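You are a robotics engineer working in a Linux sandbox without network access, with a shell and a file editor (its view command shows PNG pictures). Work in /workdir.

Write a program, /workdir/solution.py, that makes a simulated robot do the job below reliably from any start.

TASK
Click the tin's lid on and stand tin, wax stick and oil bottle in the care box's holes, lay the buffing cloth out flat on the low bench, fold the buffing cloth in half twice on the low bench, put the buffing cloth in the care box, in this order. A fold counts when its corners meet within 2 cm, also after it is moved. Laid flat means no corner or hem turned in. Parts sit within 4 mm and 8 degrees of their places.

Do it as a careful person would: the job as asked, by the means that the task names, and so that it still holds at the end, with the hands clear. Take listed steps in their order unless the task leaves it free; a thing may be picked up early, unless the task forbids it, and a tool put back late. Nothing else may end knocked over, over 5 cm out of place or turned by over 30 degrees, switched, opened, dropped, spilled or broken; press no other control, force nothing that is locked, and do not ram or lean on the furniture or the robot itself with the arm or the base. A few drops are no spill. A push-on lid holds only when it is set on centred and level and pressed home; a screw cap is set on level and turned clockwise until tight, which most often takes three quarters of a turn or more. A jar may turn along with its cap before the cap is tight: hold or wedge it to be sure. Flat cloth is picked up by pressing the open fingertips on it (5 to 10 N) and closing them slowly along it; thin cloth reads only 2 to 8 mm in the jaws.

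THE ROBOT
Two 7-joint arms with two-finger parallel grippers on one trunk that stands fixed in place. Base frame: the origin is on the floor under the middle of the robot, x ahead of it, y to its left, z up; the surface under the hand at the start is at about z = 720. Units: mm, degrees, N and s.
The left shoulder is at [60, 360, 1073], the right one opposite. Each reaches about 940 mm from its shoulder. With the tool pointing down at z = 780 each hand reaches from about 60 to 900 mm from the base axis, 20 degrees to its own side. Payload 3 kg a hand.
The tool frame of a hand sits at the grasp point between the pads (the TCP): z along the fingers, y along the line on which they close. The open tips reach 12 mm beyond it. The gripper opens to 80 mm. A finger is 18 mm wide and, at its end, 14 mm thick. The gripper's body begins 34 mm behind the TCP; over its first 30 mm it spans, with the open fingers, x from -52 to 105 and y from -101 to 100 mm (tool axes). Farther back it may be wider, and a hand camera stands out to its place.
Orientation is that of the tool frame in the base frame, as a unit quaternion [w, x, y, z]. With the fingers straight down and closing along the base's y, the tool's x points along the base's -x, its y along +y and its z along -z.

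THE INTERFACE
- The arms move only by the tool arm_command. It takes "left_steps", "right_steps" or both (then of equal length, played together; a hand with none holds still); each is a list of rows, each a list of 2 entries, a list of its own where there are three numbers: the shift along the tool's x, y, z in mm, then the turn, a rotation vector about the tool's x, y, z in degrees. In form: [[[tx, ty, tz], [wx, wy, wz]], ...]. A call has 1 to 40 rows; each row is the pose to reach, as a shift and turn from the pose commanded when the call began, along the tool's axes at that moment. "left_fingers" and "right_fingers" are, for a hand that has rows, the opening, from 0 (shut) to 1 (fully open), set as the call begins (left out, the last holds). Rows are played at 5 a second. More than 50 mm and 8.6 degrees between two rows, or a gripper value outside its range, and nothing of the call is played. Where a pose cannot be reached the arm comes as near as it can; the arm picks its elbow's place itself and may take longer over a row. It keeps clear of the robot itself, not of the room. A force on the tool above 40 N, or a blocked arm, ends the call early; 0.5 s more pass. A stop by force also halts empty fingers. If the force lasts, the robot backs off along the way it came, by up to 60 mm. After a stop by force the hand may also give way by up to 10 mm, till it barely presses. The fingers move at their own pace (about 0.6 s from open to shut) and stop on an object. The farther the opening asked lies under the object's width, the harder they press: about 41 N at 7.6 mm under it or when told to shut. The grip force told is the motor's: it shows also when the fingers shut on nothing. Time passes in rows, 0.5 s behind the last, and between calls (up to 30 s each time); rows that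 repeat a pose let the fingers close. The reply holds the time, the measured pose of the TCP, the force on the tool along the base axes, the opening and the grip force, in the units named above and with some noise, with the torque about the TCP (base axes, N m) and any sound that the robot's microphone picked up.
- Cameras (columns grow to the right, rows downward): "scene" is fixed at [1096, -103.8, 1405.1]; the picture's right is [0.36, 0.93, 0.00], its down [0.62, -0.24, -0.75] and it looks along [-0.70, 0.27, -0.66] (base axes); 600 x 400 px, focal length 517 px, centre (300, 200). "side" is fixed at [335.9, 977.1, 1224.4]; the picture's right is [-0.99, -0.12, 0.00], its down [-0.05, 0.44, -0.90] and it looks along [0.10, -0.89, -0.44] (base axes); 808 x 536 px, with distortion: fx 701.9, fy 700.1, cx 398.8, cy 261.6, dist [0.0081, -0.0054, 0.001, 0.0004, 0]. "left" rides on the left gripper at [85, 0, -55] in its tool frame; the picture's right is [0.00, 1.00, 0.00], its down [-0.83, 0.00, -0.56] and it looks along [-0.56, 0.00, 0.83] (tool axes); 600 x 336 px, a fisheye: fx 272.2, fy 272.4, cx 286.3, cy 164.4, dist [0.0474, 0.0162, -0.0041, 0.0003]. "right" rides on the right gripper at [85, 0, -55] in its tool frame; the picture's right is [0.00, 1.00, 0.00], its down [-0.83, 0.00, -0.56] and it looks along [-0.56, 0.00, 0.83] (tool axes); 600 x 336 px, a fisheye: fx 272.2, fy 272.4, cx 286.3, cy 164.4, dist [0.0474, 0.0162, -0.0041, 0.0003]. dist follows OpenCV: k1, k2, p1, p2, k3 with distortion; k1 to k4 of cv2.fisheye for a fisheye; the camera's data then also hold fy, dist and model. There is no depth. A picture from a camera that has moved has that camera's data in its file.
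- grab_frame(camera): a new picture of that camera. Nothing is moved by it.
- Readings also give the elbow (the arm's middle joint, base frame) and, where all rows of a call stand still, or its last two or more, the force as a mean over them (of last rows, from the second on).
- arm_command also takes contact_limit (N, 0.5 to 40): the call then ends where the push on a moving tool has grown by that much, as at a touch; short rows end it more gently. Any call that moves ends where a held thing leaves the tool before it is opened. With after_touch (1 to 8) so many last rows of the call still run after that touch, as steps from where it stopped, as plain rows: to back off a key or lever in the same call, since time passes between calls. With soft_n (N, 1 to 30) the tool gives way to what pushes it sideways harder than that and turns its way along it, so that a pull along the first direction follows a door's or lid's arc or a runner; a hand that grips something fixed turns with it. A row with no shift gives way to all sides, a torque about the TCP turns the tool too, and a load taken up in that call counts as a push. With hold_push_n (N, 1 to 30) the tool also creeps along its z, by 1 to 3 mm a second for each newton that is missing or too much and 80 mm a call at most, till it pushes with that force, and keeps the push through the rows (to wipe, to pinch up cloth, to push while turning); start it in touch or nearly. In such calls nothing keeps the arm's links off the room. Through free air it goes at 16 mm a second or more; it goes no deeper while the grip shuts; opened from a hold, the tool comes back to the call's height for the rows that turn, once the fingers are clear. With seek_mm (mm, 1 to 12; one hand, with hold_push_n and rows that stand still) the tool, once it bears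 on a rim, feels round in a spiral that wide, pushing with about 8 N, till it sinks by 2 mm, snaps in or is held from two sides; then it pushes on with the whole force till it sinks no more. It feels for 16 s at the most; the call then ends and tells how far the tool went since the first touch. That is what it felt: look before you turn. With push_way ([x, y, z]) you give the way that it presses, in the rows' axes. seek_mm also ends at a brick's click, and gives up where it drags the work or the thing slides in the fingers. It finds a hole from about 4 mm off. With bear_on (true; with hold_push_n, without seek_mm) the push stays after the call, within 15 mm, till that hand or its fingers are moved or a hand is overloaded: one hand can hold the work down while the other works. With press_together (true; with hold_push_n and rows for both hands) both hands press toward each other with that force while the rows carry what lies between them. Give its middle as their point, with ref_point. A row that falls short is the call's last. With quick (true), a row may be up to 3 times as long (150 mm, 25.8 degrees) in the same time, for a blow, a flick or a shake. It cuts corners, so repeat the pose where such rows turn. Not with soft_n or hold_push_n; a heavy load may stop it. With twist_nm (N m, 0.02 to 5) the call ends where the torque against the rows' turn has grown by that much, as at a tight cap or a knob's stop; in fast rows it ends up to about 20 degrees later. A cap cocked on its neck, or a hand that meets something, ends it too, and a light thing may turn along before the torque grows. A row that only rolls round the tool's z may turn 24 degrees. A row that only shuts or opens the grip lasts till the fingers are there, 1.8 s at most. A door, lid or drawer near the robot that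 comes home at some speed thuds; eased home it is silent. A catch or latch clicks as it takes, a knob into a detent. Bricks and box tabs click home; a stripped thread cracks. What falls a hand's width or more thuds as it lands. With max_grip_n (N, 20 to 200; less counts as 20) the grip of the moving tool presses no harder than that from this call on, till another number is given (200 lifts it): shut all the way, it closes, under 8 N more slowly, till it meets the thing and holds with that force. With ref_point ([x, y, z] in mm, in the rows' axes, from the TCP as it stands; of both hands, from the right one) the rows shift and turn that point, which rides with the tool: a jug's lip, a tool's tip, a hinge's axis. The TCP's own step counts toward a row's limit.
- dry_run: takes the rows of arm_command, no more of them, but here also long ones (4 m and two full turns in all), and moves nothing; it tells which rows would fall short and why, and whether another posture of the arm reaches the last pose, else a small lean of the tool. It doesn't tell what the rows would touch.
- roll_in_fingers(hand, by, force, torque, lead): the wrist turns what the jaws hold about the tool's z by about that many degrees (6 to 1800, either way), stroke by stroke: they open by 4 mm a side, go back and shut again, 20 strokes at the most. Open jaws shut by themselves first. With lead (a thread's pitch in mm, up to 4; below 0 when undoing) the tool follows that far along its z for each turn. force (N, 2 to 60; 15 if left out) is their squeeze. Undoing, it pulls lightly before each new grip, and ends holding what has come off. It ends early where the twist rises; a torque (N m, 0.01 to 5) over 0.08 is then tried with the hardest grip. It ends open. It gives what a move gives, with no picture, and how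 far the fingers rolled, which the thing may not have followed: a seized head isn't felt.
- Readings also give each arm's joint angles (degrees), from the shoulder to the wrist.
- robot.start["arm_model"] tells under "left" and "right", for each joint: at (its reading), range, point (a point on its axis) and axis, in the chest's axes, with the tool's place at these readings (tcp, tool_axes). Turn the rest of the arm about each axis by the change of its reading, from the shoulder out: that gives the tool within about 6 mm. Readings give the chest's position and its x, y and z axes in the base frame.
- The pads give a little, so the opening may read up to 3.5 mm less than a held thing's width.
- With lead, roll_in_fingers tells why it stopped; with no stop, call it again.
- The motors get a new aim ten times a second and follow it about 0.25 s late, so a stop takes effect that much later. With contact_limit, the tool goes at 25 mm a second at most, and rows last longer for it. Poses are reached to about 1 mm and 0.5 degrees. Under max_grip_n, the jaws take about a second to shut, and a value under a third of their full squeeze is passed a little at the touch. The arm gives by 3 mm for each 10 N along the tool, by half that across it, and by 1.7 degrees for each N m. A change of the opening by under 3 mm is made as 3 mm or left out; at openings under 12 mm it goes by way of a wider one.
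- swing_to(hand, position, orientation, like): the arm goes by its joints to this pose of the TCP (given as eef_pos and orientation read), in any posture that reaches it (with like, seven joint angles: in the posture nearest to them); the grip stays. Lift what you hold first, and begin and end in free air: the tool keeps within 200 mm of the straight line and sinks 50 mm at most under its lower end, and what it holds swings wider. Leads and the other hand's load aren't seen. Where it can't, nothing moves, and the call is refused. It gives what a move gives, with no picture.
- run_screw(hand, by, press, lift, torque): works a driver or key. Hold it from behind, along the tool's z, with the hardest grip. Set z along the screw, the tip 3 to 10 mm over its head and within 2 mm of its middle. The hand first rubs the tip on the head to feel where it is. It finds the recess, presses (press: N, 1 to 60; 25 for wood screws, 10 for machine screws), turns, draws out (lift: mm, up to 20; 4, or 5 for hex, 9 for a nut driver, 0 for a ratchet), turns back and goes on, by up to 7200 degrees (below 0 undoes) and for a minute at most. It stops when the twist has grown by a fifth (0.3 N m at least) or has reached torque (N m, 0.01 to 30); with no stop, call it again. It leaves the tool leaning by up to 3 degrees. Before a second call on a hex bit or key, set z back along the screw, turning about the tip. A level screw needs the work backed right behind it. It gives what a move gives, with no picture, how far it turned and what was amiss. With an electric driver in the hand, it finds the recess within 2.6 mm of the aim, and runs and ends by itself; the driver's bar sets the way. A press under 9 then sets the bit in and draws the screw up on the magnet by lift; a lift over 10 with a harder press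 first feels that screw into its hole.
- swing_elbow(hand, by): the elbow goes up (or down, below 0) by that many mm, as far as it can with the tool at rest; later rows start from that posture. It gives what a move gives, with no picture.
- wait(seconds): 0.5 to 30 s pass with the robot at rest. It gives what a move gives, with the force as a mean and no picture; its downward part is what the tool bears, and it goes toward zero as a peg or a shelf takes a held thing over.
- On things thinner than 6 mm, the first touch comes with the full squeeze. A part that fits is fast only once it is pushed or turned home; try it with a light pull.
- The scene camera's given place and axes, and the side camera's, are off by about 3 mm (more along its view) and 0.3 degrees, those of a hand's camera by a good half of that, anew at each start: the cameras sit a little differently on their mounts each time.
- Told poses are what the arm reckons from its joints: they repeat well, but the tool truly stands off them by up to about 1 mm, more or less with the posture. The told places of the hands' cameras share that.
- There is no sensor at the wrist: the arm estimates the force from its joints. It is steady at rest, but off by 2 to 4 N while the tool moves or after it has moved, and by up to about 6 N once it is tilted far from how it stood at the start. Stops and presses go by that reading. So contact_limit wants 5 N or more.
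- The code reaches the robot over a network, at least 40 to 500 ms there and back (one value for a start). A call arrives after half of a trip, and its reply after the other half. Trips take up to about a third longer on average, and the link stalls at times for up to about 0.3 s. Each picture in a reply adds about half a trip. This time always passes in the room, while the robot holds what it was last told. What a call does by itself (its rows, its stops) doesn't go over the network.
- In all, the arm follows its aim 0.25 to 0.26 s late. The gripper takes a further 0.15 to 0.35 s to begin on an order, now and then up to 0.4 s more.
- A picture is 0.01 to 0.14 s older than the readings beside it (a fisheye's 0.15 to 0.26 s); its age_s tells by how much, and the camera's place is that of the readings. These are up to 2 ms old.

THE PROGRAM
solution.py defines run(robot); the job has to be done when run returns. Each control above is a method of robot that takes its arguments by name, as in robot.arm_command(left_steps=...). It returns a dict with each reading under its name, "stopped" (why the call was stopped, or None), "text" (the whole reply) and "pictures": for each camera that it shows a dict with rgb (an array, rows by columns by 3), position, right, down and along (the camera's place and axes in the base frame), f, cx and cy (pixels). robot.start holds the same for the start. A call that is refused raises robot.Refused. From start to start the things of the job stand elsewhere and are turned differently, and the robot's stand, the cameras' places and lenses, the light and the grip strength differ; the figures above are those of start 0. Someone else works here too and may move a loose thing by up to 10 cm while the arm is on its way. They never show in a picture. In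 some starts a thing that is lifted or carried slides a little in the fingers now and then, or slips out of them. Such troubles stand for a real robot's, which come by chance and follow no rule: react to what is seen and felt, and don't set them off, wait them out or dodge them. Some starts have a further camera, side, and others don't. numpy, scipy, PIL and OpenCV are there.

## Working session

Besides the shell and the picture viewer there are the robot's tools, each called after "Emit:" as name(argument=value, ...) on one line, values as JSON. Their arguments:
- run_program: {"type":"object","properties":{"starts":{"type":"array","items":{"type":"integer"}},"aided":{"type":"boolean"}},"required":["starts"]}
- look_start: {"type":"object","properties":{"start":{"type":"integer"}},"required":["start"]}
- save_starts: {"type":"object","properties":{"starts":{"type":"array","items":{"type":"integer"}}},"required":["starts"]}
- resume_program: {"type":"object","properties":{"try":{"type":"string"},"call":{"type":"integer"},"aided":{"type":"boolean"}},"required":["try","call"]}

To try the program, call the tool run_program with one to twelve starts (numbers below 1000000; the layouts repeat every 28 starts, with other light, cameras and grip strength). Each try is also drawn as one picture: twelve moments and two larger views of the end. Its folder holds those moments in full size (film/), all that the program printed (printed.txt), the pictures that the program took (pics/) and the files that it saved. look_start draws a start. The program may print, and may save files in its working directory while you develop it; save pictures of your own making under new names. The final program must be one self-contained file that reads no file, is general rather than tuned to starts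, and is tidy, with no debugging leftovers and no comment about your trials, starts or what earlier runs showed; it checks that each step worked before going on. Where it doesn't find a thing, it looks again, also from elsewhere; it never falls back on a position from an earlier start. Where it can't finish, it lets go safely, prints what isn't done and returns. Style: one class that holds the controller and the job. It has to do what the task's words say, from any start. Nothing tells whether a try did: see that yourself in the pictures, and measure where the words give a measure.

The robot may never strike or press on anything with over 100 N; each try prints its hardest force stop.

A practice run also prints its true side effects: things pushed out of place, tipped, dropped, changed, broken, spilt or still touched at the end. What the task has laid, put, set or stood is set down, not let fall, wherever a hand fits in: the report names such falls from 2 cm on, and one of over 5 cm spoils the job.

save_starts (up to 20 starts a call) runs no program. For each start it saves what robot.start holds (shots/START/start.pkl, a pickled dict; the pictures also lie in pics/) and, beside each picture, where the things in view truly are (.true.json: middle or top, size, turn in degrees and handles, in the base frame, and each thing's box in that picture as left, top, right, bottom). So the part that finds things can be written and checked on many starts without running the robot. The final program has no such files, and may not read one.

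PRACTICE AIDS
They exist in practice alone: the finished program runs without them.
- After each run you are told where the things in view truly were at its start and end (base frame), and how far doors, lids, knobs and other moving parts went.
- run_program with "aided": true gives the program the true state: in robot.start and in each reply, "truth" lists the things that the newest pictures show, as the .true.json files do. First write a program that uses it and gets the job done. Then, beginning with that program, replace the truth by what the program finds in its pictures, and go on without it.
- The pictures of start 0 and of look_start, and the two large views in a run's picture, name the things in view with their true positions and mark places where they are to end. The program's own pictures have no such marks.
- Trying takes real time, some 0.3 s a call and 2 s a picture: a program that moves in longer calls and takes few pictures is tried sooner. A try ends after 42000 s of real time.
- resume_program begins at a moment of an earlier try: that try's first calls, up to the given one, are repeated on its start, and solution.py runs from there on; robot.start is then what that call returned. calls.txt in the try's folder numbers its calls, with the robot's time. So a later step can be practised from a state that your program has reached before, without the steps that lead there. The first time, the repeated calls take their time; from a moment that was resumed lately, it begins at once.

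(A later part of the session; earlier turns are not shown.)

View /workdir/runs/046_start213/film.png

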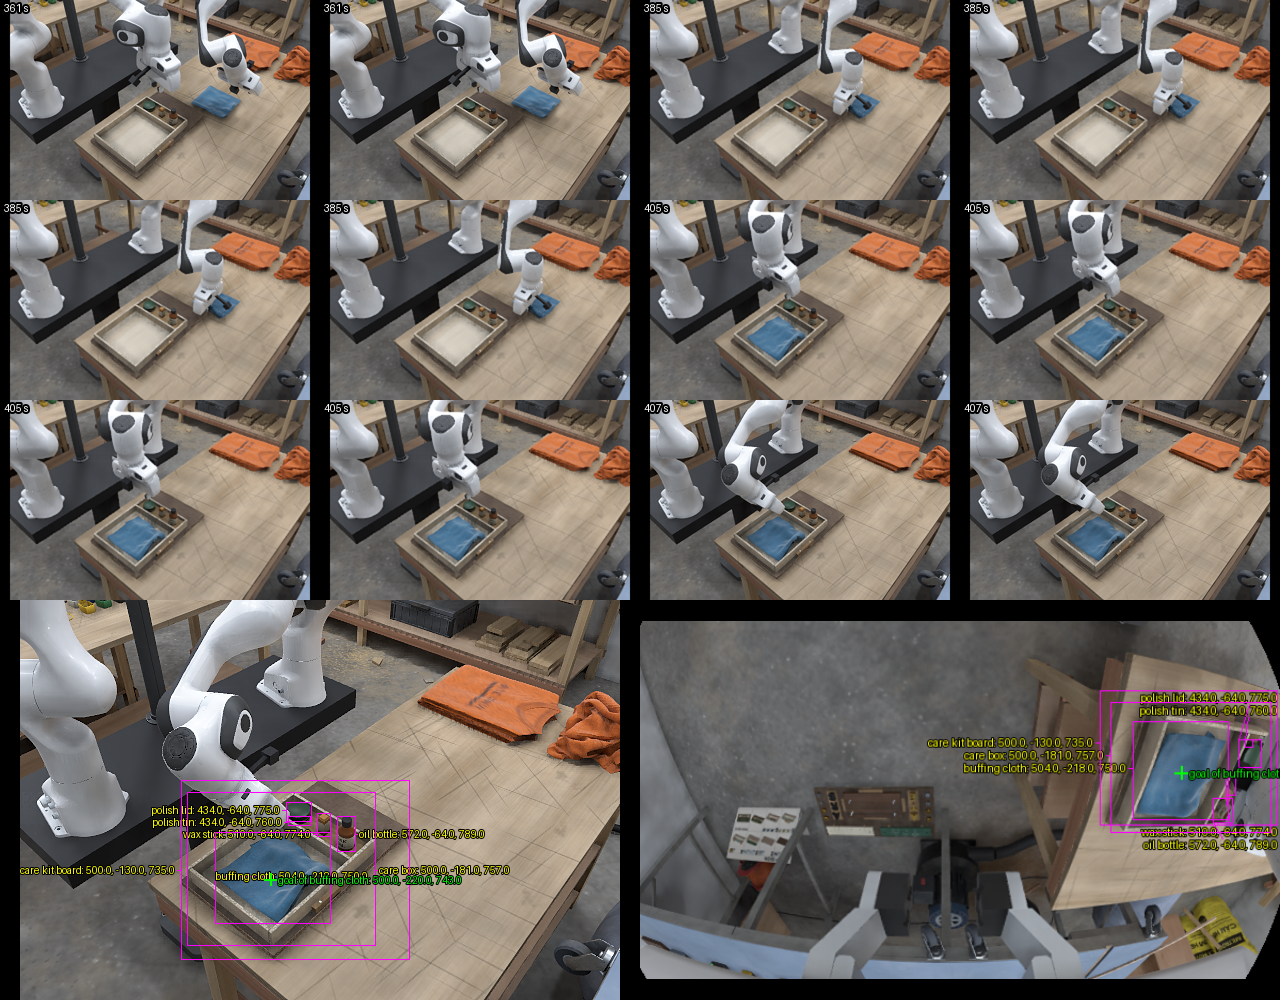

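```bash
cd /workdir && wc -l src/*.py && cat src/a_head.py && cat src/h_cloth.py
```

```text
   54 src/a_head.py
    4 src/b_colours.py
   56 src/c_geom.py
   54 src/c_geom2.py
  249 src/d_see.py
   80 src/e_sheet.py
  173 src/f_ctl.py
  340 src/g_rigid.py
  504 src/h_cloth.py
   33 src/i_job.py
   51 src/z_dev.py
 1598 total
"""Packs a wood care box: lid on the tin; tin, wax stick and oil bottle into their holes;
the buffing cloth laid flat, folded twice and put in. Units: mm, degrees, N; base frame."""
from functools import lru_cache
from types import SimpleNamespace

import cv2
import numpy as np
from scipy.optimize import minimize
from scipy.spatial.transform import Rotation

UP = np.array([0.0, 0.0, 1.0])
SHOULDER = {'left': np.array([60.0, 360.0]), 'right': np.array([60.0, -360.0])}
CAMERA_AT = np.array([85.0, 0.0, -55.0])
CAMERA_ALONG = np.array([-0.5616, 0.0, 0.8275])

# Heights of the bench, the board and the parts of the box.
BENCH, BOARD, FLOOR, INSERT, RIM = 720.0, 737.0, 743.0, 761.0, 777.0

# Holes in the box's own frame: x, y and half the width.
HOLES = {'tin': (-65.5, 116.0, 27.8), 'stick': (9.8, 116.0, 11.3), 'bottle': (72.0, 116.0, 19.4)}

# Outlines from the middle of the foot to the middle of the top: radius, height and colour up to there.
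PROFILES = {
    'lid': [(27.5, 0, 'green'), (27.5, 11, 'green'), (0, 12, 'green')],
    'bottle': [(18, 0, 'glass'), (18, 18, 'glass'), (18, 53, 'grey'), (18, 65, 'glass'), (15, 72, 'glass'),
               (9.5, 77, 'glass'), (9.5, 92, 'cap'), (0, 92, 'cap')],
    'open tin': [(26, 0, 'mirror'), (26, 3, 'grey'), (26, 22, 'green'), (26, 34, 'grey'), (24, 34, 'grey'),
                 (0, 34, 'polish')],
    'tin': [(26, 0, 'mirror'), (26, 3, 'grey'), (26, 22, 'green'), (26, 26, 'grey'), (27.5, 26, 'green'),
            (27.5, 37, 'green'), (0, 38, 'green')],
    'stick': [(10, 0, 'wax'), (10, 23, 'wax'), (10, 50, 'grey'), (10, 57, 'wax'), (7.5, 62, 'wax'), (0, 62, 'wax')],
}
TELLTALES = {'lid': ('green',), 'bottle': ('glass',), 'open tin': ('polish', 'green'), 'tin': ('green',),
             'stick': ('wax',)}

# How high over a thing's foot the grasp point goes.
GRIP_HEIGHT = {'lid': 15, 'bottle': 65, 'open tin': 26, 'tin': 41, 'stick': 54}

# Side of the square cloth, how far inside a hem the middle of a pinching finger goes, and how much a pinch gathers.
CLOTH, INSET, PLEAT = 350.0, 14.0, 40.0

# The way down for a cloth folded in four, steep so that its plies land together: height over the end, distance to it.
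STEEP = np.array([(166, 165), (143, 147), (127, 108), (81, 80), (31, 35), (11, 5), (0, 0)], float)

# How far from its open side the folded cloth is held, and the ways down for its end: over the other end, and into the box.
HOLD = 85.0
OVER = [(145, 140), (56, 52), (0, 0)]
DOWN = [(190, 215), (140, 215), (122, 140), (88, 98), (55, 60), (22, 25), (0, 0)]

# The way down for the open cloth, level at first so that its hem trails from the first touch.
SWEEP = [(291, 290), (250, 190), (200, 115), (150, 62), (100, 28), (50, 8), (0, 0)]

# After so many seconds the cloth is not begun anew.
PATIENCE = 4200

    # ---------------------------------------------------------------- handling the cloth

    def free_edge(self):
        """The y from which on the cloth lies well clear of the board."""
        return max(self.in_box(x, 270, 0)[1] for x in (-135, 135)) + 22

    def see_cloth(self):
        """The outline of the cloth, from high above it."""
        self.unwind('left')
        pictures = []
        for x, y in ((70, 410), (0, 50), (230, 200), (150, 650)):
            pictures.append(self.overlook(self.bench + (x, y, 0), 470))
            try:
                middle = cloth_outline(pictures, self.bench + (130, 350, 0), 600, 3).mean(0)
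                break
            except RuntimeError:
                self.park('right')
        else:
            raise RuntimeError('the cloth was not found')
        if middle[1] < self.bench[1] + 330:
            self.park('right')
        middle[2] = terrain(self.box, middle) + 2
        pictures.append(self.overlook(middle - (0, 85, 0), 470))
        return cloth_outline(pictures, middle, 420, 1, middle[2])

    def holds_cloth(self, hand):
        return 1 < self.opening(hand) < 25

    @staticmethod
    def reaching(hand, point, side):
        """A hand at a point with its camera to one side, leaning no more than its reach asks.
        Low down it leans only so that both fingertips stay level."""
        toward = azimuth(point[:2] - SHOULDER[hand]) + (180 if extension(hand, (point, tool(side))) < 400 else 0)
        level = toward + wrap(side - toward, 180)
        toward = level + wrap(toward - level) * np.clip((point[2] - 765) / 60, 0, 1)
        for lean in range(0, 25 if point[2] < 765 else 80, 2):
            pose = point, tool(side, lean, toward)
            if (228 if point[2] < RIM else 255) < extension(hand, pose) < 703:
                break
        return pose

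    def line(self, right, span, along=90):
        """Both hands with the cloth between them, the left one so far from the right toward an azimuth."""
        return {'right': self.reaching('right', right, along + 180),
                'left': self.reaching('left', right + span * heading(along), along)}

    def lifted(self, hands, by):
        return {hand: raised(self.aim[hand], by) for hand in hands}

    def press_on(self, poses, width):
        """Sets the fingertips on the cloth, and presses lightly."""
        self.move({hand: raised(pose, 42) for hand, pose in poses.items()},
                  {hand: raised(pose, 2) for hand, pose in poses.items()}, step=30, fingers=dict.fromkeys(poses, width))
        self.stay(poses, 6, hold_push_n=8)

    def pinch(self, poses, width):
        """Presses the open fingertips on the cloth, shuts them and lifts them a little."""
        self.press_on(poses, width)
        if self.stay(poses, 2, 0, hold_push_n=8):
            self.stay(poses, 2, 0, hold_push_n=8)
        self.move(self.lifted(poses, 18), step=9, fingers=dict.fromkeys(poses, 0))
        log('    pinched', width, [self.opening(hand) for hand in poses])  #D

    def let_go(self, hands, width, press=False):
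        """Opens the fingers and lifts them off. If they press meanwhile, they spread the pleat that they held."""
        if press:
            self.stay(hands, 4, hold_push_n=6)
        try:
            self.stay(hands, 2, width)
        except RuntimeError:
            self.move(self.lifted(hands, 8))
            self.stay(hands, 2, width)
        self.move(self.lifted(hands, 70), step=20)

    def hem_pose(self, hand, hem, along, inset, z):
        """A hand's pose so far along a hem and inside it. The hem is given by the way into the cloth across it,
        the way along it, and one end or both: from that end, or from the middle."""
        inward, onward, ends = hem
        point = np.mean(ends, 0) + along * onward + inset * inward
        point[1] = max(point[1], self.free_edge() - 8)
        return self.reaching(hand, at(point, z), azimuth(-inward))

    def look_at_hems(self, hems):
        """Hovers over the hems, and corrects their ends."""
        self.move({hand: raised(self.hem_pose(hand, hem, 25 * (len(hem[2]) == 1), INSET + 6, BENCH), 108)
                   for hand, hem in hems.items()}, rest=2, fingers=dict.fromkeys(hems, 60))
        self.raise_elbows()
        for hand, (inward, onward, ends) in hems.items():
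            picture = self.picture(hand)
            for k, end in enumerate(ends):
                ends[k] = corner(cloth_outline([picture], end, 75, 1), azimuth((2 * k - 1) * onward - inward)).point
                if np.linalg.norm(ends[k] - end) > 45:
                    raise RuntimeError('the cloth is no longer in its place')

    def take_hems(self, hems, along=PLEAT / 2 + 8):
        """Pinches hems, closing along them."""
        for deeper in (0, 4, 8):
            self.look_at_hems(hems)
            self.pinch({hand: self.hem_pose(hand, hem, along, INSET + deeper, BENCH + 14)
                        for hand, hem in hems.items()}, PLEAT)
            hems = {hand: hem for hand, hem in hems.items() if not self.holds_cloth(hand)}
            if not hems:
                return
            self.let_go(hems, PLEAT)
        raise RuntimeError('the cloth cannot be pinched')

    @staticmethod
    def side_hems(corners):
        across = unit(corners[1] - corners[0] + (corners[2] - corners[3] if len(corners) > 2 else 0))
        onward = np.cross(across, UP)
        return {'right': (across, onward, list(corners[::3])), 'left': (-across, onward, list(corners[1:3]))}

    def take_sides(self, corners, *how):
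        """Both hands pinch the cloth's sides: next to the near corners, or in the middle if all four are given.
        Tells how far apart they hold it, and toward which azimuth."""
        self.take_hems(self.side_hems(corners), *how)
        tips = {hand: position + 6 * axes[:, 2] for hand, (position, axes) in self.aim.items()}
        return np.linalg.norm(tips['left'] - tips['right']), azimuth(tips['left'] - tips['right'])

    def lay(self, end, way, path, span, along=90, first=()):
        """Lets the hanging cloth down so that it trails flat behind the hands, which go toward an azimuth
        till the right one is at the given end."""
        legs = []
        for above, before in path:
            point = end + above * UP - before * heading(way)
            inward = heading(way) * np.sign((SHOULDER['right'] - point[:2]) @ heading(way)[:2])
            reach = np.interp(point[2], (760, 850, 950), (835, 885, 912))
            back = next((d for d in range(0, 400, 3)
                         if np.linalg.norm((point + d * inward)[:2] - SHOULDER['right']) < reach), 0)
            legs.append(self.line(point + back * inward, span, along))
        self.raise_elbows(['left'])
        self.move(*first, legs[0], step=35, rest=2)
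        if not all(self.holds_cloth(hand) for hand in SHOULDER):
            raise RuntimeError('the cloth has slipped out')
        self.raise_elbows()
        self.move(*legs[1:], step=25)

    def farthest(self, reach):
        """The right hand's greatest x along the free edge."""
        return SHOULDER['right'][0] + np.sqrt(max(reach ** 2 - (self.free_edge() + INSET - SHOULDER['right'][1]) ** 2, 0))

    def withdraw_right(self):
        position, axes = self.aim['right']
        apart = self.reaching('right', at(position - (0, 40, 0), max(position[2], 900)), azimuth(axes[:, 0]))
        away = at((430, min(self.bench[1] - 20, position[1])), 1020)
        left, turned = self.aim['left']
        aside = max(300 - np.linalg.norm((left - position)[:2]), 0) * unit(at(left - position, 0))
        lifted = {'right': self.reaching('right', at(position, max(position[2], 890)), azimuth(axes[:, 0])),
                  'left': self.reaching('left', at(left + aside, max(left[2], 890)), azimuth(turned[:, 0]))}
        self.move(lifted, {'right': apart}, {'right': (away, tool(260))})
        self.unwind('right')

    def trail_cloth(self, hand):
        """Lays the cloth down trailing from one hand, so that its lowest corner comes to lie far out."""
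        other = 'left' if hand == 'right' else 'right'
        position = self.aim[hand][0]
        self.move({hand: self.reaching(hand, at(position, max(position[2], 980)), azimuth(self.aim[hand][1][:, 0])),
                   other: self.aim[other]}, fingers={other: 80})
        self.raise_elbows()
        if hand == 'right':
            self.move({'left': (at(SHOULDER['left'] + (400, 330), 1150), tool(120))})
        else:
            self.withdraw_right()
        y = self.free_edge() + (40 if hand == 'right' else 170)
        near, far = self.near_end(400)[0], self.farthest(880) - 30
        self.move(*({hand: self.reaching(hand, at((x, y), z), 270 if hand == 'right' else 90)}
                    for x, z in ((far - 60, 1170), (far, 1080), (near + 60, 920), (near, BENCH + 40))), step=35)
        self.let_go([hand], 60)

    def drop_cloth(self):
        """After a step with the cloth has failed: lays down what is held of it, and frees the hands.
        Tells whether it was laid down trailing."""
        trailed = False
        try:
            self.stay(SHOULDER, 2)
            hand = next((hand for hand in ('right', 'left') if self.holds_cloth(hand)), None)
            if hand and max(position[2] for position, _ in self.aim.values()) > RIM + 20:
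                self.trail_cloth(hand)
                trailed = True
            elif min(position[2] for position, _ in self.aim.values()) < RIM + 20:
                self.let_go(list(SHOULDER), 24)
            self.withdraw_right()
        except RuntimeError as error:
            log('ERROR (drop)', error)  #D
            self.free_hands()
        return trailed

    def free_hands(self):
        """Lowers what is held, lets go and parks both arms, whatever has gone wrong."""
        for hand in SHOULDER:
            if self.holds_cloth(hand) and self.aim[hand][0][2] > RIM + 20:
                self.attempt(self.move, {hand: (at(self.aim[hand][0], RIM), self.aim[hand][1])}, contact_limit=8)
            self.attempt(self.stay, [hand], 2, 60)
        for hand in ('right', 'left') * 2:
            self.attempt(self.park, hand)

    # ---------------------------------------------------------------- laying the cloth flat

    def hang_up(self, outline, handle):
        """The left hand takes the cloth by its edge, as near to a point as it can, and holds it up."""
        poses = []
        if outline[:, 1].min() < self.bench[1] + 200:
            self.park('right')
        for end in sorted(outline[::12], key=lambda point: np.linalg.norm((point - handle)[:2])):
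            near = outline[np.linalg.norm(outline - end, axis=1) < 25]
            inward = np.cross(at(np.linalg.svd(near[:, :2] - near[:, :2].mean(0))[2][0], 0), UP)
            if cv2.pointPolygonTest(outline[:, :2].astype(np.float32), (end + 10 * inward)[:2].tolist(), False) < 0:
                inward = -inward
            point = at(end + 18 * inward, terrain(self.box, end + 18 * inward) + 15)
            x, y, _ = point - self.bench
            if x > -160 and y < 690 and 330 < np.linalg.norm(point[:2] - SHOULDER['left']) < 770:
                poses.append((point, tool(120 + wrap(azimuth(inward) - 120, 180))))
        pose = next(filter(None, (self.choose('left', None, poses[k:k + 4], 50, poses[k][0][2] - 15)
                                  for k in range(0, len(poses), 4))), None)
        if pose is None:
            raise RuntimeError('the left hand cannot get at the cloth')
        log('    handle', handle[:2].round(), 'taken', pose[0][:2].round())  #D
        self.move({'left': (at(pose[0], 900), pose[1])})
        self.pinch({'left': pose}, PLEAT)
        if not self.holds_cloth('left'):
            raise RuntimeError('the cloth was missed')
        top = at((480, 350), 1400)
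        self.move({'left': raised(self.aim['left'], 150)},
                  {'left': (top, tool(90)), 'right': self.facing(at(top, 1080), 370)}, rest=2, fingers={'right': 80})
< truncated lines 293-321 >
...g.norm(self.aim['left'][0] - grip)
            self.move({'right': (grip - 130 * heading(90), axes)}, fingers={'right': 80})
        raise RuntimeError('the lowest corner of the cloth was not caught')

    def near_end(self, hang):
        """Where the right hand ends when it lays cloth toward the robot: as far out as its reach allows."""
        x = np.clip(self.farthest(912) - hang - 45, self.bench[0] - 135, 480)
        return np.array([x, self.free_edge() + INSET, BENCH + 17])

    def take_next_corner(self, length):
        """Lays the cloth down between both hands, so that a second corner points outward, and takes that."""
        span = length - 15
        along = 90 - np.degrees(np.arccos(min(375 / span, 1)))
        self.lay(self.near_end(330) + 25 * UP, 180, taut(300, 370), span, along)
        self.let_go(['left'], 80)
        held = at(self.aim['right'][0], BENCH + 2)
        middle = held + 200 * heading(along) + 200 * heading(along - 90)
        outline = cloth_outline([self.look('left', self.viewpoint(middle, 420, 90, 20))], middle, 300, 2)
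        apex = corner(outline, along - 110)
        log('    apex', apex.point.round(), 'from held %.0f' % np.linalg.norm(held - apex.point), 'length %.0f' % length)  #D
        if not (190 if apex.clean else 220) < np.linalg.norm(held - apex.point) < 390:
            raise RuntimeError('no neighbouring corner came out')
        hem = unit(held - apex.point)
        self.take_hems({'left': (hem, np.cross(hem, UP), [apex.point])})

    def lay_outward(self):
        """Stretches the held hem and lets the cloth down away from the robot, so that its free corners lie near.
        The far part is left folded back widely, because a wide flap falls open again and a narrow one does not."""
        y = self.free_edge() + INSET + 6
        span = np.clip(np.linalg.norm(self.aim['left'][0] - self.aim['right'][0]) - 15, 240, 285)
        self.move(self.lifted(SHOULDER, 50), self.line(at((460, y), 850), span), step=35)
        self.raise_elbows(['left'])
        self.move(self.line(at((460, y), BENCH + 362), span), step=35, rest=1)
        self.move({'left': (self.aim['left'][0] + (0, 340 - span, 0), self.aim['left'][1])}, step=5, contact_limit=5)
        span = self.aim['left'][0][1] - self.aim['right'][0][1] - 10
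        log('    span %.0f' % span)  #D
        self.lay(np.array([np.clip(self.farthest(835), self.bench[0] + 110, 695), y, BENCH + 37]), 0, SWEEP, span)
        self.let_go(list(SHOULDER), 60)

    def lay_inward(self):
        """Lets the cloth down toward the robot, so that it lies flat but for the held hem."""
        hang, span = CLOTH - PLEAT - 8, CLOTH - 2 * INSET + 2
        self.lay(self.near_end(hang), 180, taut(hang, hang + 45), span, first=[self.lifted(SHOULDER, 90)])
        self.let_go(list(SHOULDER), PLEAT, press=True)

    def smooth(self, corners):
        """Presses on the near corners and draws them out, which pulls the ridges out of the cloth."""
        hems = self.side_hems(corners[:2])
        self.look_at_hems(hems)
        poses = {hand: self.hem_pose(hand, hem, 14, 13, BENCH + 14) for hand, hem in hems.items()}
        point = poses['left'][0]
        if np.linalg.norm(point[:2] - SHOULDER['left']) < 490:
            poses['left'] = point + UP, tool(90, 10, azimuth(SHOULDER['left'] - point[:2]))
        self.stay(SHOULDER, 2, 0)
        self.press_on(poses, 0)
        room = min(self.aim[hand][0][0] for hand in SHOULDER) - self.bench[0] + 180
        pull = np.clip(CLOTH + 8 - sides(corners)[1::2].min(), 0, max(room, 10))
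        out = (CLOTH - np.linalg.norm(hems['left'][2][0] - hems['right'][2][0])) / 2 + 4
        log('    smooth pull %.0f out %.0f' % (pull, out))  #D
        self.move({hand: (self.aim[hand][0] - pull * onward - out * inward, self.aim[hand][1])
                   for hand, (inward, onward, _) in hems.items()}, step=6, rest=1, hold_push_n=6)
        self.move(self.lifted(SHOULDER, 15), step=15)
        self.let_go(list(SHOULDER), 30)

    def flatten(self, trailed):
        """Lays the cloth flat, and gives its corners. Each round improves on the last, or begins anew by hanging it up."""
        done = []
        while self.reading['clock'] < PATIENCE:
            outline = self.see_cloth()
            corners, stray = quad(outline)
            shortest, share = sides(corners).min(), area(outline) / CLOTH ** 2
            log('  sheet area %.2f' % share, sides(corners).round(), 'stray %.0f' % stray, done[-1:], dev_cloth())  #D
            smoothed = done[-2:].count('smooth')
            if shortest > (343 if smoothed < 2 else 337) and stray < 8:
                return corners
            DEV.enough()  #D
            right, left = corner(outline, 225), corner(outline, 135)
            near = left.point - right.point
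            width = np.linalg.norm(near) * (share > 0.5 and abs(azimuth(near) - 90) < 25)
            try:
                if shortest > 290 and stray < 25 and smoothed < 2 and done[-1:] != ['out']:
                    done.append('smooth')
                    self.smooth(corners)
                elif done[-1:] == ['out'] and right.clean and left.clean and 334 < width < 364:
                    self.take_sides([right.point, left.point])
                    done.append('in')
                    self.lay_inward()
                elif 235 < width < 375 and done.count('out') < 3 + done.count('in') // 2:
                    self.take_sides([right.point, left.point])
                    done.append('out')
                    self.lay_outward()
                else:
                    if share < 0.35 and shortest > 140 and stray < 22:
                        handle = corners[2] + 110 * unit(corners[3] - corners[2])
                    elif trailed:
                        handle = corner(outline, 0).point - (100, 0, 0)
                    elif done:
                        handle = left.point - 140 * unit(near) if left.clean else right.point + 140 * unit(near)
                    else:
                        handle = outline.mean(0)
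                    done, trailed = [], False
                    self.hang_up(outline, handle)
                    self.take_next_corner(self.catch_lowest_corner())
                    self.lay_outward()
                    done = ['out']
                self.withdraw_right()
            except RuntimeError as error:
                log('ERROR', error)  #D
                trailed = self.drop_cloth()
                done = [] if trailed else done + ['out'] * (done[-1:] == ['out'])
        raise RuntimeError('the cloth does not come to lie flat')

    # ---------------------------------------------------------------- folding the cloth and putting it in

    def tip_over(self, way):
        """Opens the fingers on the standing crease, and sweeps it over toward an azimuth."""
        self.stay(SHOULDER, 2, 24)
        self.move(*({hand: (position + far * heading(way) + high * UP, axes) for hand, (position, axes) in self.aim.items()}
                    for far, high in ((10, 10), (32, 12))), step=8)
        self.move(self.lifted(SHOULDER, 60), step=20)

    def press_crease(self, way, ground):
        """Lets go of the standing crease, strokes it over toward an azimuth and presses it flat, which evens the plies."""
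        held = dict(self.aim)

        def poses(far, high):
            return {hand: (at(position + far * heading(way), ground + 12 + high), axes) for hand, (position, axes) in held.items()}
        self.stay(SHOULDER, 2, 22)
        self.move(poses(0, 48), step=15)
        self.move(poses(-26, 48), rest=1, fingers=dict.fromkeys(SHOULDER, 0))
        self.move(poses(-26, 22), poses(4, 18), poses(13, 8), step=9)
        self.stay(SHOULDER, 4, hold_push_n=5)
        self.move(poses(13, 80), step=20)

    def leave(self, way, how, ground=BENCH):  #D
        if how == 'sweep': self.tip_over(way)  #D
        elif how == 'flat': self.press_crease(way, ground)  #D
        else: self.let_go(list(SHOULDER), 22)  #D

    def see_folded(self, middle, length):
        """The corners of the folded cloth, which has to be of the given length and half its own width."""
        picture = self.overlook(middle - (0, 30, 0), 240 + length / 2)
        corners, stray = quad(cloth_outline([picture], middle, 320, 1, middle[2]))
        log('  == folded', length, sides(corners).round(), 'stray %.0f' % stray, dev_cloth() if length > 200 else dev_rel())  #D
        if abs(sides(corners) - (CLOTH / 2, length) * 2).max() > 28 or stray > 25:
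            raise RuntimeError('the cloth is not folded evenly')
        return corners

    def see_quartered(self, middle, own=2):
        """The corners of the cloth folded in four; at one of them its own corners have to meet."""
        corners = self.see_folded(middle, CLOTH / 2)
        outline = cloth_outline([self.overlook(corners[own], 200)], corners[own], 70, 0.5, middle[2])
        spread = corner_spread(outline, azimuth(corners[own] - corners[own - 2]))
        log('  == spread %.1f' % spread)  #D
        if spread > DEV.spread:
            raise RuntimeError('the corners of the cloth do not meet')
        return corners

    def fold_once(self, corners):
        """Lifts the flat cloth by its middle line, and lays it down doubled, lengthwise away from the robot."""
        span, along = CLOTH - 2 * INSET + 2, self.take_sides(corners, -1.5)[1]
        middle = (self.aim['left'][0] + self.aim['right'][0]) / 2
        first = [self.line(at(middle - span / 2 * heading(a), z), span, a)
                 for a, z in ((along, 830), (along, 935), (60, 935), (30, 935))]
        end = np.array([360, self.free_edge() + 26, BENCH + 21])
        self.lay(end, 270, taut(155, 200) if DEV.path1 == 'taut' else STEEP * (1, 1.1), span, 0, first)
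        self.leave(270, DEV.leave1)
        self.withdraw_right()
        return self.see_folded(at(end + (span / 2, 68, 0), BENCH + 3), CLOTH)

    @staticmethod
    def leading(tips, way, pitch):
        """The left hand with its fingertips at a point, closing along a way and leaning toward it."""
        axes = tool(45 + wrap(azimuth(way) + 45, 180), pitch, azimuth(-way))
        return {'left': (tips - 12 * axes[:, 2], axes)}

    def take_edge(self, end, inward, hold, plies):
        """The left hand takes the folded cloth by an edge, so far from the end that lies on its camera's side: one finger
        stands on the cloth, the other beside it turns all plies up. Gives the place."""
        along, width = -self.leading(end, inward, 0)['left'][1][:, 0], DEV.width[plies]
        ground = terrain(self.box, end + hold * along + 40 * inward)
        for _ in range(3):
            self.move(self.leading(at(end + 65 * along + 8 * inward, ground + 135), inward, 0), rest=2, fingers={'left': 70})
            self.raise_elbows(['left'])
            outline = cloth_outline([self.picture('left')], end + 60 * along, 120, 1, ground + 1.5 * plies)
            end, expected = corner(outline, azimuth(-inward - along)).point, end
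            beside, inside = ((outline - end) @ np.array([along, inward]).T).T
            edge = inside[(abs(beside - hold) < 14) & (inside < 25)]
            if np.linalg.norm(end - expected) > 45 or len(edge) == 0:
                raise RuntimeError('the cloth is no longer in its place')
            point = at(end + hold * along + (edge.min() - 4 + width / 2) * inward, ground + 2 * plies)
            log('    end', end.round(), 'edge %.1f' % edge.min(), dev_abs())  #D
            DEV.pinch(self, self.leading(point, inward, -DEV.roll[plies]), width, plies)
            self.move(self.leading(point + 50 * inward + 50 * UP, inward, DEV.pitch if plies == 2 else 0), step=20, rest=1)
            self.picture('left'); log('  == grip', plies, self.opening('left'), dev_rel())  #D
            if self.holds_cloth('left'):
                return point
            self.let_go(['left'], 60)
        raise RuntimeError('the cloth cannot be pinched')

    def lay_edge(self, end, way, path):
        """The left hand lets the held edge down along a path, leaning so that its corners droop ahead, and lets go."""
        self.move(*(self.leading(end + above * UP - before * way, way, DEV.down) for above, before in path), step=20, rest=1)
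        if not self.holds_cloth('left'):
            raise RuntimeError('the cloth has slipped out')
        self.picture('left'); log('  == over', dev_rel())  #D
        self.let_go(['left'], 36)

    def fold_again(self, corners):
        """Carries the near end of the halved cloth over, and lays it on the far one."""
        way = unit(corners[2] - corners[1] + corners[3] - corners[0])
        far = corner(cloth_outline([self.overlook(corners[2], 200)], corners[2], 90, 0.5), azimuth(way) + 45).point
        log('    far', far.round(), corners[2].round(), dev_abs())  #D
        start = self.take_edge(corners[1], way, DEV.hold, 2)
        self.move(self.leading(start + 160 * way + 155 * UP, way, DEV.apex), step=20)
        self.picture('left'); log('  == apex', dev_rel(), dev_abs())  #D
        end = at(far - DEV.short * way + (DEV.hold - 4) * np.cross(way, UP), BENCH + 14)
        self.lay_edge(end, way, OVER)
        return self.see_quartered(at(end - 78 * way + (DEV.hold - 87) * np.cross(UP, way), BENCH + 4))

    def put_in_box(self, corners):
        """Takes the folded cloth by its first crease, and draws it in over the near wall of the box, which keeps it flat."""
        if not DEV.again:  #D
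            self.find_box()
        self.swing('right', (at(SHOULDER['right'] + (300, -330), 1100), tool(180)))
        self.unwind('left')
        inward = unit(corners[1] - corners[0] + corners[2] - corners[3])
        self.move({'left': (at(corners[3], 900), tool(30))})
        start = self.take_edge(corners[3], inward, CLOTH / 4, 4) + 130 * inward
        way, end = self.box.axes[:, 0], self.in_box(DEV.xe, -40, FLOOR + 14)
        self.move(self.leading(start + 170 * UP, inward, 0), self.leading(at(start, 1020), inward, 0),
                  self.leading(at(end - DEV.path[0][1] * way, 1020), way, 0), step=35, rest=2)
        self.raise_elbows(['left'])
        self.picture('left'); log('  == hanging', dev_rel())  #D
        self.lay_edge(end, way, DEV.path)
        return self.see_quartered(self.in_box(0, -40, FLOOR + 4), 1)

    def pack_cloth(self):
        """Lays the cloth flat, folds it twice and puts it in; begins anew if one of these did not come out right."""
        trailed = False
        while True:
            try:
                corners = self.flatten(trailed)
                log('  == flat'); DEV.vary()  #D
                return self.put_in_box(self.fold_again(self.fold_once(corners)))
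            except RuntimeError as error:
                log('ERROR', error)  #D
                DEV.enough()  #D
                trailed = self.drop_cloth()
                if self.reading['clock'] > PATIENCE:
                    raise
```

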